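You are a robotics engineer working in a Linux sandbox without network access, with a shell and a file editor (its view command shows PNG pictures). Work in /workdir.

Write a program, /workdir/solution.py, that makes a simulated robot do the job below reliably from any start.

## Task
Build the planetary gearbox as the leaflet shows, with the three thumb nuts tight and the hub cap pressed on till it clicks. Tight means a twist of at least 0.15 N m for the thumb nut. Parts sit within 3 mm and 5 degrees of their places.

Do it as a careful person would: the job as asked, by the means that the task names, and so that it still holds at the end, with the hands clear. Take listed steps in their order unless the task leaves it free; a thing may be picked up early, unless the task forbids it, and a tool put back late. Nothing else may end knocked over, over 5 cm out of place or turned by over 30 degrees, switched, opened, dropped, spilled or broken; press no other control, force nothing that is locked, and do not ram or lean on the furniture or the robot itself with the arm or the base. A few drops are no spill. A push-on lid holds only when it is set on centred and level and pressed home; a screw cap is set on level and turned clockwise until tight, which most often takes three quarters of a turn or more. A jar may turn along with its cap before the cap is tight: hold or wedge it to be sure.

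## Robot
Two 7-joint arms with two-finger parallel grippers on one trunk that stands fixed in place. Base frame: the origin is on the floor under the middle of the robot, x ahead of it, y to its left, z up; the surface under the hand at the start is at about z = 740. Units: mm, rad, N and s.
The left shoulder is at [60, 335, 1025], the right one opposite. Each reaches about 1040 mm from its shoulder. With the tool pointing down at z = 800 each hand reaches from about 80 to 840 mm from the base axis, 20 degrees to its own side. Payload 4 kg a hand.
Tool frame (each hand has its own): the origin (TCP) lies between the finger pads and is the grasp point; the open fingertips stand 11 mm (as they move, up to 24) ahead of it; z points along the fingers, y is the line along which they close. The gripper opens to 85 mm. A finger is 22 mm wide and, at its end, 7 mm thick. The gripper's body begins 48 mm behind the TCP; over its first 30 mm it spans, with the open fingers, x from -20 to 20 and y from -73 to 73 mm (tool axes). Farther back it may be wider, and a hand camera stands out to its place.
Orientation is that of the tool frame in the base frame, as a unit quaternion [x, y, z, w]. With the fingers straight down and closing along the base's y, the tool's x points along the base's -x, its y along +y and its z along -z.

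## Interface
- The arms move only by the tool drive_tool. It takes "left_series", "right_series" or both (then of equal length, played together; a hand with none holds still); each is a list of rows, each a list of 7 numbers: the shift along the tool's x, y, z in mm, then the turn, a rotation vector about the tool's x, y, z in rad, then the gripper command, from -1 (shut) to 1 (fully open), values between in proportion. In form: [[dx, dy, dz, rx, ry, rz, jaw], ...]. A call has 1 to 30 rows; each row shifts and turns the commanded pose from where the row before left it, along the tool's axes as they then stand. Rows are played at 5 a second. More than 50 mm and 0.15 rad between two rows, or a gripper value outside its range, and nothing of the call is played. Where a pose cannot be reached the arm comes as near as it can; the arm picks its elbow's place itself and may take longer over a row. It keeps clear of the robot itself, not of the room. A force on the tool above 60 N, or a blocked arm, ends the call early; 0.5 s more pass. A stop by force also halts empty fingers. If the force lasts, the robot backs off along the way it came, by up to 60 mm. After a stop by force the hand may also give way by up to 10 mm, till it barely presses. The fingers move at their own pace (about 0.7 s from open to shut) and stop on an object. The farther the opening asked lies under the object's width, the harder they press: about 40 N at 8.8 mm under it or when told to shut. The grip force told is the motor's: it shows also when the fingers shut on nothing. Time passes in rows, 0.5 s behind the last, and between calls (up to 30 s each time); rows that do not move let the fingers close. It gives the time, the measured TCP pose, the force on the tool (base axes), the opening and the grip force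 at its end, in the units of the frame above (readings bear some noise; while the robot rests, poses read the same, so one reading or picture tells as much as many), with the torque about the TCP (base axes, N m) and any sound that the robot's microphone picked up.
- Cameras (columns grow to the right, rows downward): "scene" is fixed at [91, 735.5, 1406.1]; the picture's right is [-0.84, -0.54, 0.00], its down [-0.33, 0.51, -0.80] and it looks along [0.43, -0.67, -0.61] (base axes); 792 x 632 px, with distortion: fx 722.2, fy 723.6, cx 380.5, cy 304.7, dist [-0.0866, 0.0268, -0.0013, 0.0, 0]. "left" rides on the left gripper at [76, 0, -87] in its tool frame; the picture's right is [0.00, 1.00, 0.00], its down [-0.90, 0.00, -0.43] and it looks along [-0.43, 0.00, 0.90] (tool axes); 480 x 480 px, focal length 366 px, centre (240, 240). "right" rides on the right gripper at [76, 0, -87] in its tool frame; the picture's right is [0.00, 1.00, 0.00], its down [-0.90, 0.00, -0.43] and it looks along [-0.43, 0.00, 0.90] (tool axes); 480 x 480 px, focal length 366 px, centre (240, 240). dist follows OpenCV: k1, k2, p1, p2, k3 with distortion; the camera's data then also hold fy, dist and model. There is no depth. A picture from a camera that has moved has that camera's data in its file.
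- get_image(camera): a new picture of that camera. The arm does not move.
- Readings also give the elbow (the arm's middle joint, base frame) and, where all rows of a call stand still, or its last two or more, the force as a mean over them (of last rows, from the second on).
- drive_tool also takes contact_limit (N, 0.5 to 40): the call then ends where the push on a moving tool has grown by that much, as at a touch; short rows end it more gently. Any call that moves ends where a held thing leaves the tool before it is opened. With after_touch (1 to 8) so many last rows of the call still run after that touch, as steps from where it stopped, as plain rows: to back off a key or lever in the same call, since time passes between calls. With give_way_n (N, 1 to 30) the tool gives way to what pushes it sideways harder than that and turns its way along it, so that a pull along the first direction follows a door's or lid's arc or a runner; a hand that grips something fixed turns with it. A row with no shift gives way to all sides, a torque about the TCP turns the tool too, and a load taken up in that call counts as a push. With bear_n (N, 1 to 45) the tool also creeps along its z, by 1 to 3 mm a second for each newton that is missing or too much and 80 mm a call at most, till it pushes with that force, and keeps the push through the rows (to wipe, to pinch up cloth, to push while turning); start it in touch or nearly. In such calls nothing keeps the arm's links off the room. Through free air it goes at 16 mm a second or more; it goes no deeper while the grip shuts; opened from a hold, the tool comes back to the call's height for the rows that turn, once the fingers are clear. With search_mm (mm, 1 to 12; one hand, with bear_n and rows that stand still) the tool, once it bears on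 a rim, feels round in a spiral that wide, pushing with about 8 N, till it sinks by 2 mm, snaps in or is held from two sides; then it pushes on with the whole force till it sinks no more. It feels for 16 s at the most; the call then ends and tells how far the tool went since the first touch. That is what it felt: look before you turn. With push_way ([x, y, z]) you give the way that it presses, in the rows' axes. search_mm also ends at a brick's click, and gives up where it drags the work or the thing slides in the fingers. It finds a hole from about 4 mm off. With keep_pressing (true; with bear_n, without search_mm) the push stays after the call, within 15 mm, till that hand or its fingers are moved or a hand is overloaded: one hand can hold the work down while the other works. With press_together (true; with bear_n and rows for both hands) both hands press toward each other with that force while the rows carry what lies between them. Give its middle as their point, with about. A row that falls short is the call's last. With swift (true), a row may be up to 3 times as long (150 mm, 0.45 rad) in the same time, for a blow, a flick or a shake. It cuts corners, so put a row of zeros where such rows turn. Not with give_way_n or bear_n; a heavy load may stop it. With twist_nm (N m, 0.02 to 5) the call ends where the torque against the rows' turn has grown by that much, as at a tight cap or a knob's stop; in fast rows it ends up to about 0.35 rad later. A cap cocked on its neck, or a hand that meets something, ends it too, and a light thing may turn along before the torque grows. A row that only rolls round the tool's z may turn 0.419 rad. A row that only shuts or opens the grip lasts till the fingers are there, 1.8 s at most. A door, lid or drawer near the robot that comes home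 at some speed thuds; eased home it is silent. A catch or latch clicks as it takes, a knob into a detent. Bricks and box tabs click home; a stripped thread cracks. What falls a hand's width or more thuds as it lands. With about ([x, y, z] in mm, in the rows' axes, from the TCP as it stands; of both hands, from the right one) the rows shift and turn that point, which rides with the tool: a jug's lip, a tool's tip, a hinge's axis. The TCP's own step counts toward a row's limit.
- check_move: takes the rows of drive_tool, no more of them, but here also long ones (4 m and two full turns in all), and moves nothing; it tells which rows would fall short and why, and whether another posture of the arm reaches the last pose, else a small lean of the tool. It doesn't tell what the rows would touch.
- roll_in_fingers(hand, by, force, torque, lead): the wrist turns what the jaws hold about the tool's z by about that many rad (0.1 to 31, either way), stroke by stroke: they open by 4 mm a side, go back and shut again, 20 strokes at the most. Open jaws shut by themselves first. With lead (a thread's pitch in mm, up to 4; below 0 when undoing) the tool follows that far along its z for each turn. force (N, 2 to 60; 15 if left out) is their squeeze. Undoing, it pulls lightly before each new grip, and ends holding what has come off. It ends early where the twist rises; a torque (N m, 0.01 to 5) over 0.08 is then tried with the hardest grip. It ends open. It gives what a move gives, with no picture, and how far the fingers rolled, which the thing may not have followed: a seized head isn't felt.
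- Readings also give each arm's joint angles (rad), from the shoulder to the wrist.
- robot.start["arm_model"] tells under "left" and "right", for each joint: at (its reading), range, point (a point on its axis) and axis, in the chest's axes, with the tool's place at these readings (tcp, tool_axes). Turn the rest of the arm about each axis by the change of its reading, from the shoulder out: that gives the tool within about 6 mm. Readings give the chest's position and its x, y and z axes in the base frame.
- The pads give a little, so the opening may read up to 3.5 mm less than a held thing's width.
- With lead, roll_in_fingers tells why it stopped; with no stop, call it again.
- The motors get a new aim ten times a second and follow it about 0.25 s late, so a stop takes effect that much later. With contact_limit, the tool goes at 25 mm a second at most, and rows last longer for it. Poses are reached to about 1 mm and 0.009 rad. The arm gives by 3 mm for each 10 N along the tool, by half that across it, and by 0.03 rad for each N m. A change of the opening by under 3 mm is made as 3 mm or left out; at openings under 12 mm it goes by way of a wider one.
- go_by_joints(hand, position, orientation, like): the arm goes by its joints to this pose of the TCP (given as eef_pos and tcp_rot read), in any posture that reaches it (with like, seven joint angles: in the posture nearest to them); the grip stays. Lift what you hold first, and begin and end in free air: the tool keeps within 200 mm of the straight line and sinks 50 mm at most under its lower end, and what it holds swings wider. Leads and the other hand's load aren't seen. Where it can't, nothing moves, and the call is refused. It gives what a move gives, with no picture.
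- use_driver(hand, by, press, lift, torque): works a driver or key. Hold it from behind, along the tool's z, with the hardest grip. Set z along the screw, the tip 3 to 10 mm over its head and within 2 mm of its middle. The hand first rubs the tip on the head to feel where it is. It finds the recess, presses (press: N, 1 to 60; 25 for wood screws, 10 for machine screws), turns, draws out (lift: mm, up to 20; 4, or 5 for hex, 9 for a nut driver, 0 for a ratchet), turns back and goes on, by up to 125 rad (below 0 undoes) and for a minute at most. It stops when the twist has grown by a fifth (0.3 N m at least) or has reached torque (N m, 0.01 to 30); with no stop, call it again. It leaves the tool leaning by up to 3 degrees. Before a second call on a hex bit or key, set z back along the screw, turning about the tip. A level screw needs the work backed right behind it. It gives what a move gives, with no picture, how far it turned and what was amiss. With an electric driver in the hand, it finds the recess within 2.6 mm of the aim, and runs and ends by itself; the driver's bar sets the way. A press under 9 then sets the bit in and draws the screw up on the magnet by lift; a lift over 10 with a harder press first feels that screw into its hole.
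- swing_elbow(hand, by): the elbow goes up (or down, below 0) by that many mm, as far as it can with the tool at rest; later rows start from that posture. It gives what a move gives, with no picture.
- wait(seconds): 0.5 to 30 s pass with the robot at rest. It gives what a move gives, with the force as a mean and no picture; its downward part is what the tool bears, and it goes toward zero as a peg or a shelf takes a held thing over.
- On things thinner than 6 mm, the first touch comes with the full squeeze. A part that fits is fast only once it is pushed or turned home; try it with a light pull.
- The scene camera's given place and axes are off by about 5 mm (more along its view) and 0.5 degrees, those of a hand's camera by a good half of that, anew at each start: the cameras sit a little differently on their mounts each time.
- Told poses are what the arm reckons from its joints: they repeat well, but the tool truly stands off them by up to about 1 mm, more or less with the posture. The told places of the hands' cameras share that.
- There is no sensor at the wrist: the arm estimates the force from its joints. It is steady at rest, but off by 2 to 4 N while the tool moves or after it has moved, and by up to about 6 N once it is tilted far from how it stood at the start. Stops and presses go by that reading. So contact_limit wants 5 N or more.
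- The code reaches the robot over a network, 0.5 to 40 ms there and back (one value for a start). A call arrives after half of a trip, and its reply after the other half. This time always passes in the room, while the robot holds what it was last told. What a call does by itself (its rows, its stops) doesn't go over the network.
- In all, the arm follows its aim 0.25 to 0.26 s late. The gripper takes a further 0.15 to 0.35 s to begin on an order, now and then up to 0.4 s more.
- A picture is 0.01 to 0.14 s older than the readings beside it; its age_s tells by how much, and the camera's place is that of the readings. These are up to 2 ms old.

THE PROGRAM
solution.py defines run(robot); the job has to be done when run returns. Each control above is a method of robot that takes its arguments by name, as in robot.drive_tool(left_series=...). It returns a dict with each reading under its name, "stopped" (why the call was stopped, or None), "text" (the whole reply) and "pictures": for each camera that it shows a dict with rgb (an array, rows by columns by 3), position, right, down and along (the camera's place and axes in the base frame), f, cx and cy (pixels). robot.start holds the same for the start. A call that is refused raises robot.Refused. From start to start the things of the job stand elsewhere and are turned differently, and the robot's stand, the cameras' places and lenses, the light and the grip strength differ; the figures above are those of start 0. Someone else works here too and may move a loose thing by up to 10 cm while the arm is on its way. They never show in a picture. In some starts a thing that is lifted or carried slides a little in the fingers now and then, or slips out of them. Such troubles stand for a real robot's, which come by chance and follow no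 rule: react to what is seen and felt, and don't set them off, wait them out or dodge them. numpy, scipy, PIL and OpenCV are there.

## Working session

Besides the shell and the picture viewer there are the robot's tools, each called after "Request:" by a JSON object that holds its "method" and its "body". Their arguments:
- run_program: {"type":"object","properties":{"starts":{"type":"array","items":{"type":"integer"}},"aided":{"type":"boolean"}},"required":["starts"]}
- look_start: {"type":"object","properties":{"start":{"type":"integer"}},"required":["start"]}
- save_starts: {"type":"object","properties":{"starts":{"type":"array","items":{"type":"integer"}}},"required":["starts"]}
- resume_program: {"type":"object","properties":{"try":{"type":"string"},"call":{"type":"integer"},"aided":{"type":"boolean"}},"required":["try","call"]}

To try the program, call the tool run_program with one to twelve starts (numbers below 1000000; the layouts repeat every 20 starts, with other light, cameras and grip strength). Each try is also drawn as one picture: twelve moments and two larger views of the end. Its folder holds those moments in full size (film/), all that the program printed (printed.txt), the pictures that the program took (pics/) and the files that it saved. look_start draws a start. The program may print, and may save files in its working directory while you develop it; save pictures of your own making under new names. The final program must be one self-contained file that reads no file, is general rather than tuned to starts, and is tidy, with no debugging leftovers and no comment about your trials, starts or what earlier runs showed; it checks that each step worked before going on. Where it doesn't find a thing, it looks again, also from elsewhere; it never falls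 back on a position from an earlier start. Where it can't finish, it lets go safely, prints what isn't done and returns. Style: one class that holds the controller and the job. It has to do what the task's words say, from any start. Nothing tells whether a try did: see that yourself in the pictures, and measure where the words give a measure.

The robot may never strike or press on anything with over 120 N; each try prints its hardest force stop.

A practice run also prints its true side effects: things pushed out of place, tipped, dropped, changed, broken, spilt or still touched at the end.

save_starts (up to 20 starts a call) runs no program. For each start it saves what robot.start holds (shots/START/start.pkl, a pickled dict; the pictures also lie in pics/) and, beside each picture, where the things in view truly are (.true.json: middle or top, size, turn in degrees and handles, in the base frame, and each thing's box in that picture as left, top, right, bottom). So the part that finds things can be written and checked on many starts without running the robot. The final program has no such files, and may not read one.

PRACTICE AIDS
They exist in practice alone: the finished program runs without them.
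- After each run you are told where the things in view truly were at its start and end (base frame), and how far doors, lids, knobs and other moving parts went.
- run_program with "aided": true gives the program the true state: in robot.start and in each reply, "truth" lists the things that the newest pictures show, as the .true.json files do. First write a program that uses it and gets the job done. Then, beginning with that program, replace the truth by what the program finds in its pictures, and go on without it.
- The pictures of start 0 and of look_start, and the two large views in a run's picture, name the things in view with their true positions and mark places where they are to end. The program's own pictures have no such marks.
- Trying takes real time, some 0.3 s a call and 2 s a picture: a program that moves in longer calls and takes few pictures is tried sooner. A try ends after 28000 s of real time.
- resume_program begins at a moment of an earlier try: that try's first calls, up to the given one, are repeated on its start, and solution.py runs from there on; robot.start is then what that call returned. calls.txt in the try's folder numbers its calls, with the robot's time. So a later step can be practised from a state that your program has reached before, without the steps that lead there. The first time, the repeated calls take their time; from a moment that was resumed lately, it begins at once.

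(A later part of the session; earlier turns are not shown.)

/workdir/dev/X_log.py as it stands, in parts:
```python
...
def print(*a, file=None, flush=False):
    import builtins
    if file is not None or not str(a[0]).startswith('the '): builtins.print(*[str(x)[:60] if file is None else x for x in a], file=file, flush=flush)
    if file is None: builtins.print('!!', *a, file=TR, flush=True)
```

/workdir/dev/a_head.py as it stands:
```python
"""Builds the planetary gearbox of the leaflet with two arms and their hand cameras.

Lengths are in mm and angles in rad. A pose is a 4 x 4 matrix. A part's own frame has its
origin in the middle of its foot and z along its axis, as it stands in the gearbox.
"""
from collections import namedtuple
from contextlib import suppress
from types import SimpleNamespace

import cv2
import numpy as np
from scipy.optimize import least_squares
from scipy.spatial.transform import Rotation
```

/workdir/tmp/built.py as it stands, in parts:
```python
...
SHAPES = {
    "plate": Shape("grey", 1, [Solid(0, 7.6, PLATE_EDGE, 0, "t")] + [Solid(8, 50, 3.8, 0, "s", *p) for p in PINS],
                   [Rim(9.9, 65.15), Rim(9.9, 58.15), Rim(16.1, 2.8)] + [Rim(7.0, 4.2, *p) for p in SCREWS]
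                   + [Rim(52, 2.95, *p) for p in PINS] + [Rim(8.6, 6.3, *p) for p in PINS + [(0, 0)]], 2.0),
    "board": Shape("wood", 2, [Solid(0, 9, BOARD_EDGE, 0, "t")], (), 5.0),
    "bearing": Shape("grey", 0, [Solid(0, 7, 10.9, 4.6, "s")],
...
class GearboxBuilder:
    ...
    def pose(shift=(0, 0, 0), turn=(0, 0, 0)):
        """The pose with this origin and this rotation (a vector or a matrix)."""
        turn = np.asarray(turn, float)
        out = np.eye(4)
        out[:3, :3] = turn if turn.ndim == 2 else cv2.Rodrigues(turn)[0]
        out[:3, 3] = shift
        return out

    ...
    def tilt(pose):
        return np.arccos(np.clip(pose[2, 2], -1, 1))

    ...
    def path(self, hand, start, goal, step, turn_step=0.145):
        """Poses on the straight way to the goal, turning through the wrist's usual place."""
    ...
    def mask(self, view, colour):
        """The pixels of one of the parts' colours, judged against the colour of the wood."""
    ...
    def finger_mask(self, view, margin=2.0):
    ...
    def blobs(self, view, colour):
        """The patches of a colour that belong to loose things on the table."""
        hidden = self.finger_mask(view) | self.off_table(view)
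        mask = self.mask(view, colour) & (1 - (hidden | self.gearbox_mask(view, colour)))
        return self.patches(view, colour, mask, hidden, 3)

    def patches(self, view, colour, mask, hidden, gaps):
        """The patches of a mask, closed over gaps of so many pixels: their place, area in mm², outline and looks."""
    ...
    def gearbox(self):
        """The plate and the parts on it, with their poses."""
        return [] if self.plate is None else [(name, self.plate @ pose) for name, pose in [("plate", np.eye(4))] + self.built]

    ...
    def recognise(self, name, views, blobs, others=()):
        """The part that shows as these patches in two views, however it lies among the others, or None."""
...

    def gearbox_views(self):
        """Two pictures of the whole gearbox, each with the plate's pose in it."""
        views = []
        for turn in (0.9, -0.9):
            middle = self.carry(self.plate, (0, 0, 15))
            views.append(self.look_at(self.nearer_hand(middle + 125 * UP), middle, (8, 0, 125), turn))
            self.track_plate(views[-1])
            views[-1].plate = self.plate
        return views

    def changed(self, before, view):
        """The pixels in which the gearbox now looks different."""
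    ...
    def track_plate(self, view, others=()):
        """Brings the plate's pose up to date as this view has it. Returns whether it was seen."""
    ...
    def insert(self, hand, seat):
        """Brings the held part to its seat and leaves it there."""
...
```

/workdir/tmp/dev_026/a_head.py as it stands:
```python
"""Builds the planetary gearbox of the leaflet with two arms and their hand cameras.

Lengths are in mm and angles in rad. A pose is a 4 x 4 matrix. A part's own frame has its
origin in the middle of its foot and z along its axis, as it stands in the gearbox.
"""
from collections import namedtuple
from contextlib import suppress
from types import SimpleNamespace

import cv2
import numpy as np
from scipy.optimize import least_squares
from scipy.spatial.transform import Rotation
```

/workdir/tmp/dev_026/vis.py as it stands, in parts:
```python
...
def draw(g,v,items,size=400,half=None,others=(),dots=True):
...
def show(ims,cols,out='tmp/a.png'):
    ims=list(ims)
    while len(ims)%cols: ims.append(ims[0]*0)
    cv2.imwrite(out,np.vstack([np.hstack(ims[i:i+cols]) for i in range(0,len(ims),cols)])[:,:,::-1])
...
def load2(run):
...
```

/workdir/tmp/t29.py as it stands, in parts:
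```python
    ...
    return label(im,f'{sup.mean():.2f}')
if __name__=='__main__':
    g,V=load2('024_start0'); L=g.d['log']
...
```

View /workdir/tmp/b.png

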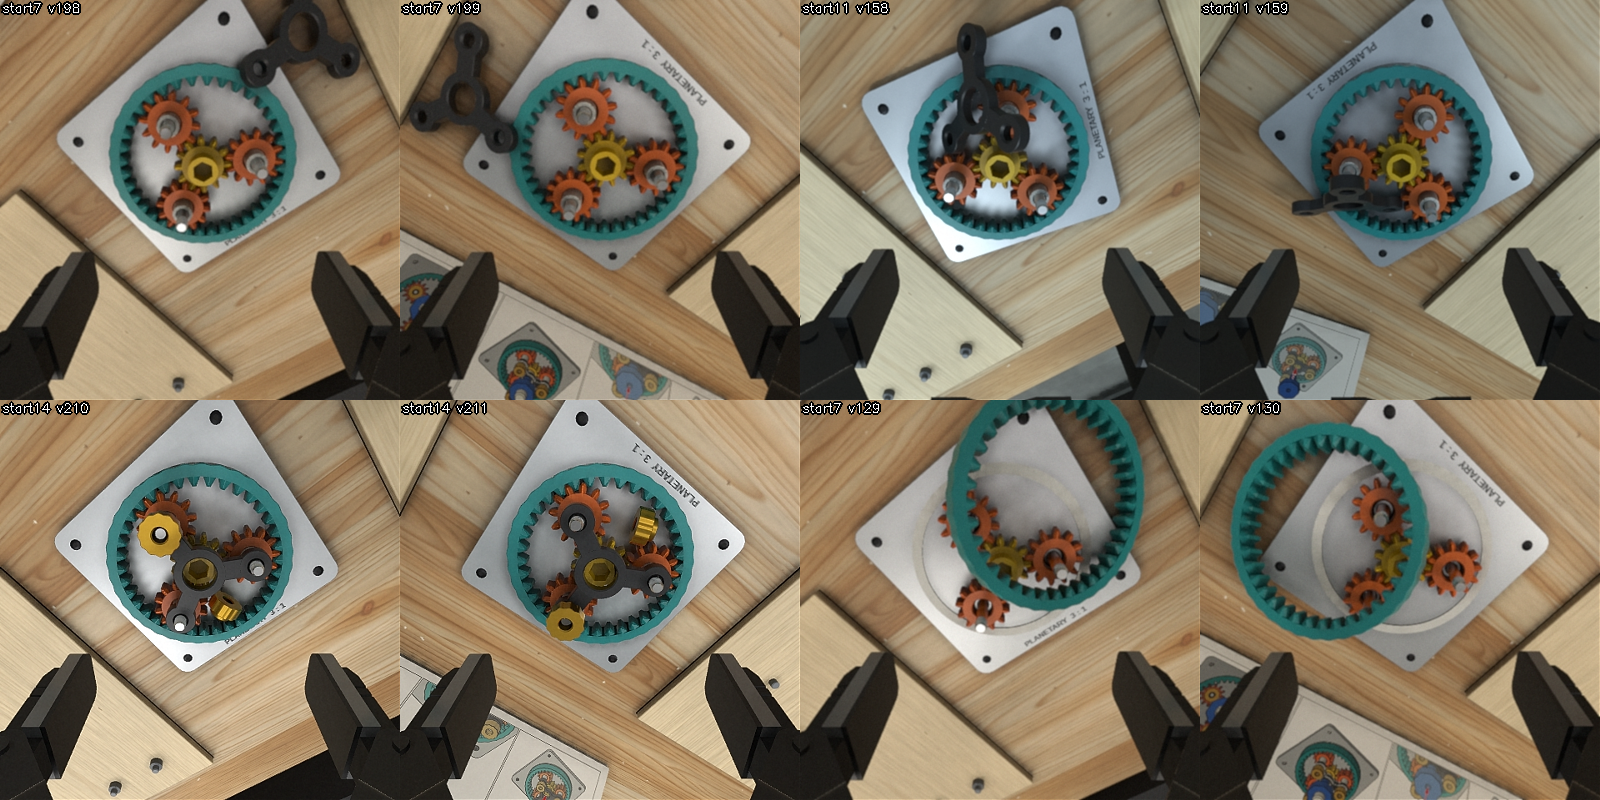

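```bash
cd /workdir; cat > tmp/t37.py <<'E'
import sys; sys.path.insert(0,'dev')
from vis import *
import zlib,time
def setup(run,i):
    g,L=load2(run); log=g.d['log']
    key=max((n,k) for k,(n,_) in g.d['states'].items() if n<=log[i]['call'] and k!='end')[1]
    vars(g).update(pickle.loads(zlib.decompress(g.d['states'][key][1]))); g.plate,g.built=log[i]['plate'],log[i]['built']; g.held=None
    return g,L,log
def fallen_blobs(g,L,log,i,name):
    j=max(k for k in range(i) if log[k]['tag'][2]=='gearbox_views'); views=[];blobs=[]; colour=SHAPES[name].colour
    for a,b in((j-1,i-1),(j,i)):
        A,B=L[a],L[b]
        for v,k in((A,a),(B,b)): g.plate=log[k]['plate']; g.track_plate(v); v.plate=g.plate
        hidden=g.finger_mask(B,4); mask=g.changed(A,B)&g.mask(B,colour)&(1-hidden)
        views.append(B); blobs.append(max(g.patches(B,colour,mask,hidden,7),key=lambda b:b.area))
    return views,blobs
if __name__=='__main__':
    ims=[]
    for run,i,name,how in (('027_start15',91,'sun',0),('027_start7',199,'spider',1),('027_start11',159,'spider',1),('027_start7',130,'ring',1)):
        g,L,log=setup(run,i)
        if how: views,blobs=fallen_blobs(g,L,log,i,name)
        else: views=[L[i-1],L[i]]; blobs=[max(g.blobs(v,SHAPES[name].colour),key=lambda b:b.area) for v in views]
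        fits=[]; orig=g.fit
        def fit(*a,**k):
            f=orig(*a,**k)
            if len(a)>5: fits.append(f)
            return f
        g.fit=fit; t=time.time(); p=g.recognise(name,views,blobs,g.gearbox() if how else ())
        b=max(fits,key=lambda f:(f.support-.2)*f.count**.5); print(run,name,p and p.support,b.pose[:3,3],np.degrees(g.tilt(b.pose)),b.support,b.count,[round(x.area) for x in blobs],time.time()-t)
        for v,bl in zip(views,blobs):
            v.rgb=v.rgb.copy(); cv2.drawContours(v.rgb,cv2.findContours(bl.filled,0,1)[0],-1,(0,255,0),1); ims.append(draw(g,v,[(name,b.pose)],380))
    show(ims,4)
E
python3 tmp/t37.py
```

```text
027_start15 sun None [393.7    2.05 760.14] 90.4865502382328 0.4148432760207327 946 [939, 1020] 10.773961544036865
027_start7 spider None [510.79  -8.97 752.99] 16.90897887816125 0.20697788160338199 1036 [1907, 2234] 15.644197940826416
027_start11 spider None [631.84 -65.13 769.78] 53.06389570268493 0.24445748483624205 1188 [2532, 1690] 15.737563133239746
027_start7 ring None [497.26  41.68 767.42] 36.105480517788926 0.21172748852554799 1356 [14498, 15423] 3.058035373687744
```

```bash
cd /workdir; ls dev; wc -l dev/*.py; cat dev/a_head.py dev/a_const.py
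```

```text
E1.py
E2.py
E3.py
E4.py
E5.py
E6.py
E7.py
E8.py
E9.py
F.py
R.py
S.py
SF.py
X_log.py
a_const.py
a_head.py
b_geom.py
base.py
build.sh
c_fit.py
d_move.py
e_survey.py
f_room.py
g_pick.py
h_place.py
i_fasten.py
j_job.py
resume.sh
vis.py
z_tail.py
    13 dev/E1.py
    32 dev/E2.py
    25 dev/E3.py
    13 dev/E4.py
    27 dev/E5.py
    23 dev/E6.py
    65 dev/E7.py
    51 dev/E8.py
    40 dev/E9.py
    11 dev/F.py
    18 dev/R.py
    26 dev/S.py
    15 dev/SF.py
   167 dev/X_log.py
   163 dev/a_const.py
    14 dev/a_head.py
   106 dev/b_geom.py
    36 dev/base.py
   162 dev/c_fit.py
   198 dev/d_move.py
   359 dev/e_survey.py
   101 dev/f_room.py
   176 dev/g_pick.py
   141 dev/h_place.py
   144 dev/i_fasten.py
   112 dev/j_job.py
    81 dev/vis.py
     4 dev/z_tail.py
  2323 total
"""Builds the planetary gearbox of the leaflet with two arms and their hand cameras.

Lengths are in mm and angles in rad. A pose is a 4 x 4 matrix. A part's own frame has its
origin in the middle of its foot and z along its axis, as it stands in the gearbox.
"""
from collections import namedtuple
from contextlib import suppress
from types import SimpleNamespace

import cv2
import numpy as np
from scipy.optimize import least_squares
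from scipy.spatial.transform import Rotation

Lobed = namedtuple("Lobed", "count corners")  # the corners of one lobe, as (degrees, radius)
# edges names those of a solid's outer edges that show in pictures: (f)oot, (t)op, (s)ides
Solid = namedtuple("Solid", "foot top outer inner edges x y", defaults=(0, "fts", 0, 0))
Rim = namedtuple("Rim", "z outline x y", defaults=(0, 0))
# fold: in how many turns about its axis a shape looks the same (0: in all)
Shape = namedtuple("Shape", "colour fold solids rims gap", defaults=((), 1.0))
Fit = namedtuple("Fit", "pose support count")
Part = namedtuple("Part", "name pose support")
# band: the heights where the pads may bear; levels: those that the fingertips may go down to;
# fold and phase (degrees): the ways round the part's axis; middle: how far from that axis;
# ledge: the height of what stands out under the band
Grip = namedtuple("Grip", "width band levels fold phase middle ledge", defaults=(24, 0, 0, -np.inf))
# tool is the tool's pose in the part's frame
Hold = namedtuple("Hold", "hand tool width opening cost")
# goal is the pose to which the part is carried: its seat, or else a better place on the table
Plan = namedtuple("Plan", "cost part hold goal seats")
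# entry: the height where the part meets its pin or hole; across and period (degrees): how the fingers may stand
# play: how far above its seat the part may stand when it is let go
Seat = namedtuple("Seat", "name x y z entry across period play", defaults=(0, 0, 3.0))

UP = np.array([0.0, 0.0, 1.0])
TABLE = 740.0
BOARD_TOP = TABLE + 9
SIDE = {"left": 1, "right": -1}
OTHER = {"left": "right", "right": "left"}

# The robot
DOWN = np.diag([-1.0, 1.0, -1.0, 1.0])
FINGER_REACH = ((0, 21, 34, 51, 68, 85), (24.2, 24.2, 23.2, 20.7, 17.0, 11.0))
CAMERA_PLACE = (76.3, 0.0, -87.2)
CAMERA_AXES = ((0, -0.9024, -0.4309), (1, 0, 0), (0, -0.4309, 0.9024))
SHOULDER = (60.0, 335.0, 1025.0)
RESTING_JOINTS = [-0.16, 0.0, 0.0, 1.9, 0.0, 1.25, 1.73]
WRIST_BEHIND_TCP = 309.4
UPPER_ARM, FOREARM = 420.7, 314.3
HAND_BODY = [((-20, -73, -78), (20, 73, -48)), ((55, -19, -110), (100, 19, -84)), ((-57, -38, -125), (40, 38, -86)),
             ((-40, -45, -170), (82, 45, -140))]
WRIST = ((-50, -50, -370), (50, 50, -170))

# Pictures and maps
FAINT_EDGE = 0.03
SEEN = 0.35  # the least support of a shape that is really there
PLAIN = 0.52  # the support of a fit that leaves no doubt
MAP_CORNER, MAP_CELL, MAP_SIZE = np.array([150.0, -860.0]), 2.0, (400, 860)

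# Handling
TRIES = 10
LEVEL = np.radians(7)
APPROACH = 36.0
HOVER = 64.0
NUDGES = ((0, 0), (0, 0), (-0.7, 0), (0.7, 0), (0, 0.7), (0, -0.7), (-1.4, 0), (1.4, 0))
WRIGGLES = {"planet": (0.12, -0.24, -0.12, 0.48, -0.24), "ring": (0.04, -0.08, -0.04, 0.16, -0.08), "wheel": (0.14,) * 9}
THREAD_PITCH = 1.25
STROKE = np.radians(210)
TIGHT = 0.15  # N m
NUT_PRESS, CAP_PRESS = 45.0, 32.0  # N
ARM_GIVE = 36.0  # how far the aim may lie under the pressing tool before the arm counts as blocked

# The things of the job
PINS = [(36 * np.cos(a), 36 * np.sin(a)) for a in np.radians([90, 210, 330])]
SCREWS = [(x, y) for x in (-65, 65) for y in (-65, 65)]
PLATE_EDGE = Lobed(4, [(41.08, 103.48), (43.6, 105.86), (46.4, 105.86), (48.92, 103.48)])
BOARD_EDGE = Lobed(2, [(42.955, 198.12), (137.045, 198.12)])
TEETH = Lobed(12, [(-7.9, 14.5), (-6.6, 17.7), (-2.4, 20.7), (2.4, 20.7), (6.6, 17.7), (7.9, 14.5)])
RING_TEETH = Lobed(36, [(-3.5, 57.3), (-2.5, 53.8), (-1.0, 51.2), (1.0, 51.2), (2.5, 53.8), (3.5, 57.3)])
SOCKET = Lobed(6, [(0, 7.2)])
KNURL = Lobed(12, [(-15, 11.6), (0, 12.5)])
WHEEL_EDGE = Lobed(8, [(-22.5, 22.9), (-12, 23.7), (-4, 24.9), (4, 24.9), (12, 23.7)])
SPIDER_HUB = [(a, 17) for a in np.linspace(111.4, 188.6, 9)]
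SPIDER_BOSS = 36j + 10.4j * np.exp(1j * np.radians(np.arange(-143, 144, 11)))
SPIDER_ARMS = Lobed(3, [(77.5, 28.5), (102.5, 28.5)] + SPIDER_HUB)
SPIDER_EDGE = Lobed(3, [(np.angle(p, deg=True), abs(p)) for p in SPIDER_BOSS] + SPIDER_HUB)
SHAPES = {
    "plate": Shape("grey", 1, [Solid(0, 7.6, PLATE_EDGE, 0, "t")] + [Solid(8, 50, 3.8, 0, "s", *p) for p in PINS],
                   [Rim(9.9, 65.15), Rim(9.9, 58.15), Rim(16.1, 2.8)] + [Rim(7.0, 4.2, *p) for p in SCREWS]
                   + [Rim(52, 2.95, *p) for p in PINS] + [Rim(8.6, 6.3, *p) for p in PINS + [(0, 0)]], 2.0),
    "board": Shape("wood", 2, [Solid(0, 9, BOARD_EDGE, 0, "t")], (), 5.0),
    "bearing": Shape("grey", 0, [Solid(0, 7, 10.9, 4.6, "s")],
                     [Rim(z, r) for z in (0, 7) for r in (10.55, 9.35, 6.2, 4.6)], 0.8),
    "sun": Shape("yellow", 6, [Solid(0, 7, 14.3, 11, "f"), Solid(7, 13.9, 14.6, 0, "t"), Solid(1.5, 12, TEETH, 14, "ft"),
                               Solid(14, 25, 10.1, SOCKET, "ts")], [Rim(0, 11), Rim(25, SOCKET)]),
    "planet": Shape("orange", 12, [Solid(0, 7, 14.3, 11, "f"), Solid(7, 13.9, 14.6, 7.9, "t"), Solid(1.5, 12, TEETH, 14, "ft")],
                    [Rim(0, 11), Rim(6.8, 7.8), Rim(13.3, 7.55)]),
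    "ring": Shape("teal", 36, [Solid(0, 13.6, 64.4, 57.5, "ft"), Solid(0.8, 13.2, 60, RING_TEETH, "")],
                  [Rim(0.8, RING_TEETH), Rim(13.2, RING_TEETH)], 1.5),
    "spacer": Shape("grey", 0, [Solid(0, 18, 6.85, 4.7)], [Rim(0.6, 4.2), Rim(17.4, 4.2)], 0.7),
    "spider": Shape("grey", 3, [Solid(0.3, 7.7, SPIDER_ARMS, 11, "")] + [Solid(0.3, 7.7, 10.4, 5.5, "s", *p) for p in PINS],
                    [Rim(z, SPIDER_EDGE) for z in (0.3, 7.7)] + [Rim(z, 11) for z in (0.4, 7.6)]
                    + [Rim(z, 5.5, *p) for z in (0, 8) for p in PINS]),
    "nut": Shape("yellow", 12, [Solid(0, 4, 8, 5, "fs"), Solid(4, 14.1, KNURL, 5)], [Rim(0.6, 4.55), Rim(13.4, 4.55)], 0.8),
    "wheel": Shape("blue", 8, [Solid(0, 11, 6.5, 0, "fs"), Solid(11, 35, 7.8, 0, "fs"), Solid(35.3, 46.8, WHEEL_EDGE, 4.7)],
                   [Rim(46.3, 4.25)]),
    "cap": Shape("grey", 0, [Solid(0.6, 5, 3.9, 0, "s"), Solid(5, 13.3, 11), Solid(13.3, 15.2, 9.2, 0, "t")], [Rim(0, 3.3)], 0.8),
}
TWO_FACED = ("bearing", "ring", "spacer", "spider")
GRIPS = {
    "bearing": Grip(22, (0.5, 6.5), (1.5,)),
    "sun": Grip(20, (14.5, 24.5), (15.5, 17.5), ledge=14.5),
    "planet": Grip(40.2, (2, 12), (3.5, 6), 12, 15),
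    "ring": Grip(14, (1, 13), (3,), 36, 0, 57.8),
    "spacer": Grip(14, (1, 17), (10,)),
    "spider": Grip(63.5, (0.5, 7.5), (1.5,), 3, 0, 15.25),
    "nut": Grip(25, (4.5, 13.5), (5.5, 7.5)),
    "wheel": Grip(50, (36, 46), (37.5,)),
    "cap": Grip(22, (5.5, 13), (6.5,)),
}
# The least, the usual and the largest area in mm² of a part's patch in a picture from above
AREAS = {"bearing": (250, 400, 650), "sun": (650, 1150, 1900), "planet": (400, 1050, 1800), "ring": (5000, 14400, 20000),
         "spacer": (50, 170, 420), "spider": (1300, 2400, 3500), "nut": (230, 470, 750), "wheel": (650, 2100, 3200),
         "cap": (170, 400, 650)}
TALLEST = {"grey": 31, "yellow": 40, "orange": 42, "teal": 26, "blue": 60}
LEAFLET = [
    Seat("bearing", 0, 0, 9.5, 16, 0, 60),
    *[Seat("bearing", *pin, 9.5, 52, 120 * k, 180) for k, pin in enumerate(PINS)],
    Seat("sun", 0, 0, 9.5, 16.5),
    *[Seat("planet", *pin, 9.5, 23.5, 120 * k, 180) for k, pin in enumerate(PINS)],
    Seat("ring", 0, 0, 10, 23.5, 30, 120),
    *[Seat("spacer", *pin, 16.5, 52, 120 * k, 180) for k, pin in enumerate(PINS)],
    Seat("spider", 0, 0, 34.5, 52),
    *[Seat("nut", *pin, 42.8, 52, play=8.6) for pin in PINS],
    Seat("wheel", 0, 0, 24, 34.5),
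    Seat("cap", 0, 0, 66.5, 71, play=3.6),
]
# Pegs and holders of the parts boards, from a board's middle
FIXTURES = {
    "left": [(-105, y) for y in (-90, -30, 30, 90)] + [(35, y) for y in (-70, 10, 90)],
    "right": [(-110, y) for y in (-85, -20, 40, 100)] + [(-30, -85), (88, -78)],
}


class Setback(Exception):
    """A step went wrong and can be tried anew."""


class Unfinished(Exception):
    """The job cannot go on."""


class GearboxBuilder:
    """The controller of both arms and the job."""

    def __init__(self, robot):
        self.robot = robot
        self.reading = robot.start
        self.models = {name: self.model(shape) for name, shape in SHAPES.items()}
        self.nominal_mount = self.pose(CAMERA_PLACE, Rotation.from_matrix(CAMERA_AXES).as_matrix())
        self.mount = dict.fromkeys(SIDE, self.nominal_mount)
        self.aim = {hand: self.tool(hand) for hand in SIDE}
        self.opening = dict.fromkeys(SIDE, 85.0)
        self.wood = {}
        self.plate = None
        self.boards = []
        self.ground = np.full(MAP_SIZE, TABLE, np.float32)
        self.clutter = self.ground.copy()
        self.top_of_table = np.ones(MAP_SIZE, bool)
        self.table_ends = dict.fromkeys(SIDE, np.inf)
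        self.sightings = []
        self.built = []
        self.working = "left"
        self.held = None
        self.bad_grasps = []
        self.clicked = False
```

```bash
cd /workdir; cat dev/b_geom.py dev/c_fit.py
```

```text
    # ------------------------------------------------------------------ geometry

    @staticmethod
    def pose(shift=(0, 0, 0), turn=(0, 0, 0)):
        """The pose with this origin and this rotation (a vector or a matrix)."""
        turn = np.asarray(turn, float)
        out = np.eye(4)
        out[:3, :3] = turn if turn.ndim == 2 else cv2.Rodrigues(turn)[0]
        out[:3, 3] = shift
        return out

    @classmethod
    def spin(cls, angle):
        return cls.pose(turn=(0, 0, angle))

    @staticmethod
    def rotvec(matrix):
        return Rotation.from_matrix(matrix[..., :3, :3]).as_rotvec()

    @classmethod
    def apart(cls, a, b):
        """How far two poses lie apart, with a turn counted at a lever of 100 mm."""
        between = np.linalg.inv(a) @ b
        return np.linalg.norm(between[:3, 3]) + 100 * np.linalg.norm(cls.rotvec(between))

    @staticmethod
    def beside(a, b):
        """How far two places lie apart as seen from above."""
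        return np.linalg.norm(a[..., :2] - b[..., :2], axis=-1)

    @staticmethod
    def carry(pose, points):
        return np.asarray(points, float) @ pose[:3, :3].T + pose[:3, 3]

    @staticmethod
    def carry_all(poses, points):
        return points @ np.swapaxes(poses[:, :3, :3], 1, 2) + poses[:, None, :3, 3]

    @staticmethod
    def corners(low, high):
        return np.array(np.meshgrid(*zip(low, high))).reshape(3, -1).T

    @staticmethod
    def wrap(angle, period=2 * np.pi):
        return (angle + period / 2) % period - period / 2

    @staticmethod
    def tilt(pose):
        return np.arccos(np.clip(pose[2, 2], -1, 1))

    @staticmethod
    def yaw(pose):
        return np.arctan2(pose[1, 0] - pose[0, 1], pose[0, 0] + pose[1, 1])

    @staticmethod
    def polygon(outline):
        """The corners of a radius or of a Lobed outline."""
        if isinstance(outline, Lobed):
            angle = np.radians([a + 360 * k / outline.count
                                for k in range(outline.count) for a, _ in outline.corners])
            radius = np.tile([r for _, r in outline.corners], outline.count)
        else:
            angle, radius = np.linspace(0, 2 * np.pi, 72, endpoint=False), outline
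        return np.c_[radius * np.cos(angle), radius * np.sin(angle)]

    @classmethod
    def along_outline(cls, outline, gap):
        """Evenly spaced points on an outline, and its direction there."""
        corners = cls.polygon(outline)
        sides = np.roll(corners, -1, 0) - corners
        length = np.linalg.norm(sides, axis=1)
        ends = np.cumsum(length)
        count = max(12, int(ends[-1] / gap))
        at = (np.arange(count) + 0.5) * ends[-1] / count
        k = np.searchsorted(ends, at)
        way = sides[k] / length[k, None]
        return corners[k] + way * (at - ends[k] + length[k])[:, None], way

    @classmethod
    def radii(cls, outline):
        """An outline's radius for each whole degree from -180 to 180."""
        points, _ = cls.along_outline(outline or 1e-3, 0.1)
        return np.interp(np.arange(-180, 181), np.degrees(np.arctan2(points[:, 1], points[:, 0])),
                         np.linalg.norm(points, axis=1), period=360)

    @classmethod
    def model(cls, shape):
        """What the camera can see of a shape: points on its edges, and its solids."""
        rims = [Rim(z, s.outer, s.x, s.y) for s in shape.solids
                for z, key in ((s.foot, "f"), (s.top, "t")) if key in s.edges]
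        points, ways = [], []
        for rim in rims + list(shape.rims):
            xy, way = cls.along_outline(rim.outline, shape.gap)
            points.append(np.c_[xy + (rim.x, rim.y), np.full(len(xy), rim.z)])
            ways.append(np.c_[way, np.zeros(len(xy))])
        hulls = []
        for s in shape.solids:
            xy = cls.along_outline(s.outer, 4.0)[0] + (s.x, s.y)
            hulls.append(np.vstack([np.c_[xy, np.full(len(xy), z)] for z in (s.foot, s.top)]))
        height = max(s.top for s in shape.solids)
        return SimpleNamespace(
            shape=shape, points=np.vstack(points), ways=np.vstack(ways), hulls=hulls,
            tables=[(s, cls.radii(s.outer), cls.radii(s.inner)) for s in shape.solids],
            height=height, middle=np.array([0, 0, height / 2]),
            radius=max(np.linalg.norm(h[:, :2], axis=1).max() for h in hulls))

    # ------------------------------------------------------------------ fitting shapes to pictures

    @staticmethod
    def best(fits):
        return max(fits, key=lambda fit: fit.support)

    def make_view(self, hand, picture, tool, width):
        """A picture with the hand's state, its colour slopes and its hues."""
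        rgb = cv2.GaussianBlur(picture["rgb"].astype(np.float32), (0, 0), 0.7)
        mixed = rgb @ np.float32([[1 / 3, 0.8, 0.4], [1 / 3, -0.8, 0.4], [1 / 3, 0, -0.8]])
        level = cv2.GaussianBlur(mixed[..., 0], (0, 0), 3)[..., None] + 40
        slopes = [cv2.Scharr(mixed, cv2.CV_32F, *way) / (32 * level) for way in ((1, 0), (0, 1))]
        logs = np.log(rgb + 6)
        return SimpleNamespace(
            hand=hand, tool=tool, width=width, focal=picture["f"], slopes=slopes, light=mixed[..., 0],
            centre=np.array([picture["cx"], picture["cy"]]) - 0.5, hue=logs[..., :2] - logs[..., 1:])

    def camera(self, view):
        return view.tool @ self.mount[view.hand]

    def project(self, view, points):
        camera = self.camera(view)
        local = (points - camera[:3, 3]) @ camera[:3, :3]
        return view.centre + view.focal * local[..., :2] / np.maximum(local[..., 2:], 1.0)

    def ray(self, view, pixel):
        """The camera's place and the unit direction through a pixel."""
        camera = self.camera(view)
        way = camera[:3, :3] @ np.r_[(pixel - view.centre) / view.focal, 1]
        return camera[:3, 3], way / np.linalg.norm(way)

    def on_level(self, view, pixel, z):
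        eye, way = self.ray(view, pixel)
        return eye + way * (z - eye[2]) / way[2]

    @staticmethod
    def tip(width):
        """How far the fingertips stand ahead of the TCP at this opening."""
        return float(np.interp(width, *FINGER_REACH))

    def finger_boxes(self, width):
        """Low and high corners of boxes round the finger on the tool's +y side."""
        tip, half = self.tip(width), width / 2
        return [((-11, half, tip - 38), (11, half + 7, tip)),
                ((-9, half + 7, tip - 38), (9, half + 13, tip - 7)),
                ((-19, max(half - 6, 0), -80), (19, max(half + 30, 45), tip - 36))]

    def behind_fingers(self, view, points, margin):
        to_tool = np.linalg.inv(view.tool)
        eye = self.mount[view.hand][:3, 3]
        way = self.carry(to_tool, points) - eye + 1e-9
        hidden = np.zeros(len(points), bool)
        for low, high in self.finger_boxes(view.width):
            for side in ((1, 1, 1), (1, -1, 1)):
                a = ((np.array(low) - margin) * side - eye) / way
                b = ((np.array(high) + margin) * side - eye) / way
                hidden |= np.minimum(a, b).max(1) < np.minimum(np.maximum(a, b).min(1), 1)
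        return hidden

    @staticmethod
    def behind_solids(model, points, eye):
        """Which points a shape hides from the eye, all in the shape's frame."""
        way = eye - points
        way = way / np.linalg.norm(way, axis=1, keepdims=True) + 1e-9
        hidden = np.zeros(len(points), bool)
        flat = (way[:, :2] ** 2).sum(1)
        for solid, outer, inner in model.tables:
            offset = points[:, :2] - (solid.x, solid.y)
            nearest = -(offset * way[:, :2]).sum(1) / flat
            half = np.sqrt(np.maximum(nearest ** 2 - ((offset ** 2).sum(1) - outer.max() ** 2) / flat, 0))
            levels = (np.array([[solid.foot + 0.1], [solid.top - 0.1]]) - points[:, 2]) / way[:, 2]
            first = np.maximum(np.maximum(levels.min(0), nearest - half), 0.4)
            last = np.minimum(levels.max(0), nearest + half)
            k = np.flatnonzero((last > first) & ~hidden)
            at = first[k, None] + (last - first)[k, None] * np.linspace(0, 1, 7)
            x, y = offset[k, :1] + way[k, :1] * at, offset[k, 1:] + way[k, 1:2] * at
            radius, degree = np.hypot(x, y), (np.degrees(np.arctan2(y, x)) + 180.5).astype(int)
            hidden[k] = ((radius < outer[degree] - 0.12) & (radius > inner[degree] + 0.12)).any(1)
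        return hidden

    def visible_edges(self, model, pose, view, others):
        """Edge points and directions, in the shape's frame, that this view should show."""
        eye = self.camera(view)[:3, 3]
        own_eye = self.carry(np.linalg.inv(pose), eye)
        points, ways = [model.points], [model.ways]
        for solid, outer, _ in model.tables:
            to_eye = own_eye[:2] - (solid.x, solid.y)
            radius = np.percentile(outer, 85)
            if "s" in solid.edges and np.linalg.norm(to_eye) > 1.5 * radius:
                z = np.arange(solid.foot + 0.5, solid.top, model.shape.gap)
                for side in (-1, 1):
                    angle = np.arctan2(to_eye[1], to_eye[0]) + side * np.arccos(radius / np.linalg.norm(to_eye))
                    foot = (solid.x + radius * np.cos(angle), solid.y + radius * np.sin(angle), 0)
                    points.append(foot + np.outer(z, UP))
                    ways.append(np.tile(UP, (len(z), 1)))
        points, ways = np.vstack(points), np.vstack(ways)
        world = self.carry(pose, points)
        pixels = self.project(view, world)
        seen = ((pixels > 4) & (pixels < 2 * view.centre - 4)).all(1)
        seen &= ~self.behind_solids(model, points, own_eye) & ~self.behind_fingers(view, world, 0.5)
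        for name, at in others:
            back = np.linalg.inv(at)
            seen &= ~self.behind_solids(self.models[name], self.carry(back, world), self.carry(back, eye))
        return points[seen], ways[seen]

    def match_edges(self, view, points, ways, reach):
        """For each edge point the way across the edge in the picture, how many pixels that way
        the picture's edge lies, and how well that is supported (0 to 1)."""
        pixels = self.project(view, points)
        along = self.project(view, points + 0.1 * ways) - pixels
        along /= np.linalg.norm(along, axis=1, keepdims=True) + 1e-9
        across = along[:, ::-1] * (1, -1)
        step = 0.5 if reach < 3 else 1.0
        offsets = np.arange(-round(2 * reach / step) - 1, round(2 * reach / step) + 2) * step
        grid = (pixels[:, None] + across[:, None] * offsets[:, None]).astype(np.float32)
        dx, dy = (cv2.remap(slope, grid, None, cv2.INTER_CUBIC) for slope in view.slopes)
        nx, ny = across[:, None, :1].astype(np.float32), across[:, None, 1:].astype(np.float32)
        slope = np.sqrt(((dx * nx + dy * ny) ** 2).sum(2))
        askew = np.sqrt(((dy * nx - dx * ny) ** 2).sum(2))[:, 1:-1]
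        before, peak, after = slope[:, :-2], slope[:, 1:-1], slope[:, 2:]
        found = offsets[1:-1] + step * 0.5 * (after - before) / np.maximum(2 * peak - before - after, 1e-6)
        strength = np.maximum(peak - askew, 0) * ((peak >= before) & (peak > after))
        support = strength / (strength + FAINT_EDGE) * np.exp(-0.5 * (found / reach) ** 2)
        best = np.arange(len(pixels)), support.argmax(1)
        return pixels, across, np.where(support[best] > 0, found[best], 0), support[best]

    def fit(self, name, pose, views, slack, reaches=(5, 3, 2, 1.5, 1, 1), others=(), frame=None):
        """Moves a shape till its edges lie on those of the pictures.

        slack is how far the given pose may be off: three shifts and three turns, in the axes of
        frame. Returns the pose, the mean support of its edges and the number of edge points.
        """
        model, start = self.models[name], pose
        axes = np.eye(3) if frame is None else frame[:3, :3]
        stiffness = np.diag(1 / np.square(slack))
        support = np.zeros(0)
        for turn, reach in enumerate(tuple(reaches) + (1,)):
            if turn % 2 == 0:
                edges = [(view, *self.visible_edges(model, pose, view, others)) for view in views]
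            middle = self.carry(pose, model.middle)
            rows, misses, supports = [], [], []
            for view, points, ways in edges:
                if len(points):
                    world, camera = self.carry(pose, points), self.camera(view)
                    pixels, across, miss, weight = self.match_edges(view, world, ways @ pose[:3, :3].T, reach)
                    lean = ((pixels - view.centre) * across).sum(1) / view.focal
                    depth = (world - camera[:3, 3]) @ camera[:3, 2]
                    pull = np.c_[across, -lean] @ camera[:3, :3].T * (view.focal / depth)[:, None]
                    rows.append(np.c_[pull @ axes, np.cross(world - middle, pull) @ axes])
                    misses.append(miss)
                    supports.append(weight)
            if not rows:
                return Fit(start, 0.0, 0)
            rows, misses, support = np.vstack(rows), np.concatenate(misses), np.concatenate(supports)
            if turn == len(reaches):
                break
            gone = np.r_[(middle - self.carry(start, model.middle)) @ axes, self.rotvec(pose @ np.linalg.inv(start)) @ axes]
            weighted = rows.T * support / (reach + 1) ** 2
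            change = np.linalg.solve(weighted @ rows + stiffness, weighted @ misses - stiffness @ gone)
            pose = self.pose(middle + axes @ change[:3], axes @ change[3:]) @ self.pose(-middle) @ pose
        return Fit(pose, float(support.mean()), len(support))
```

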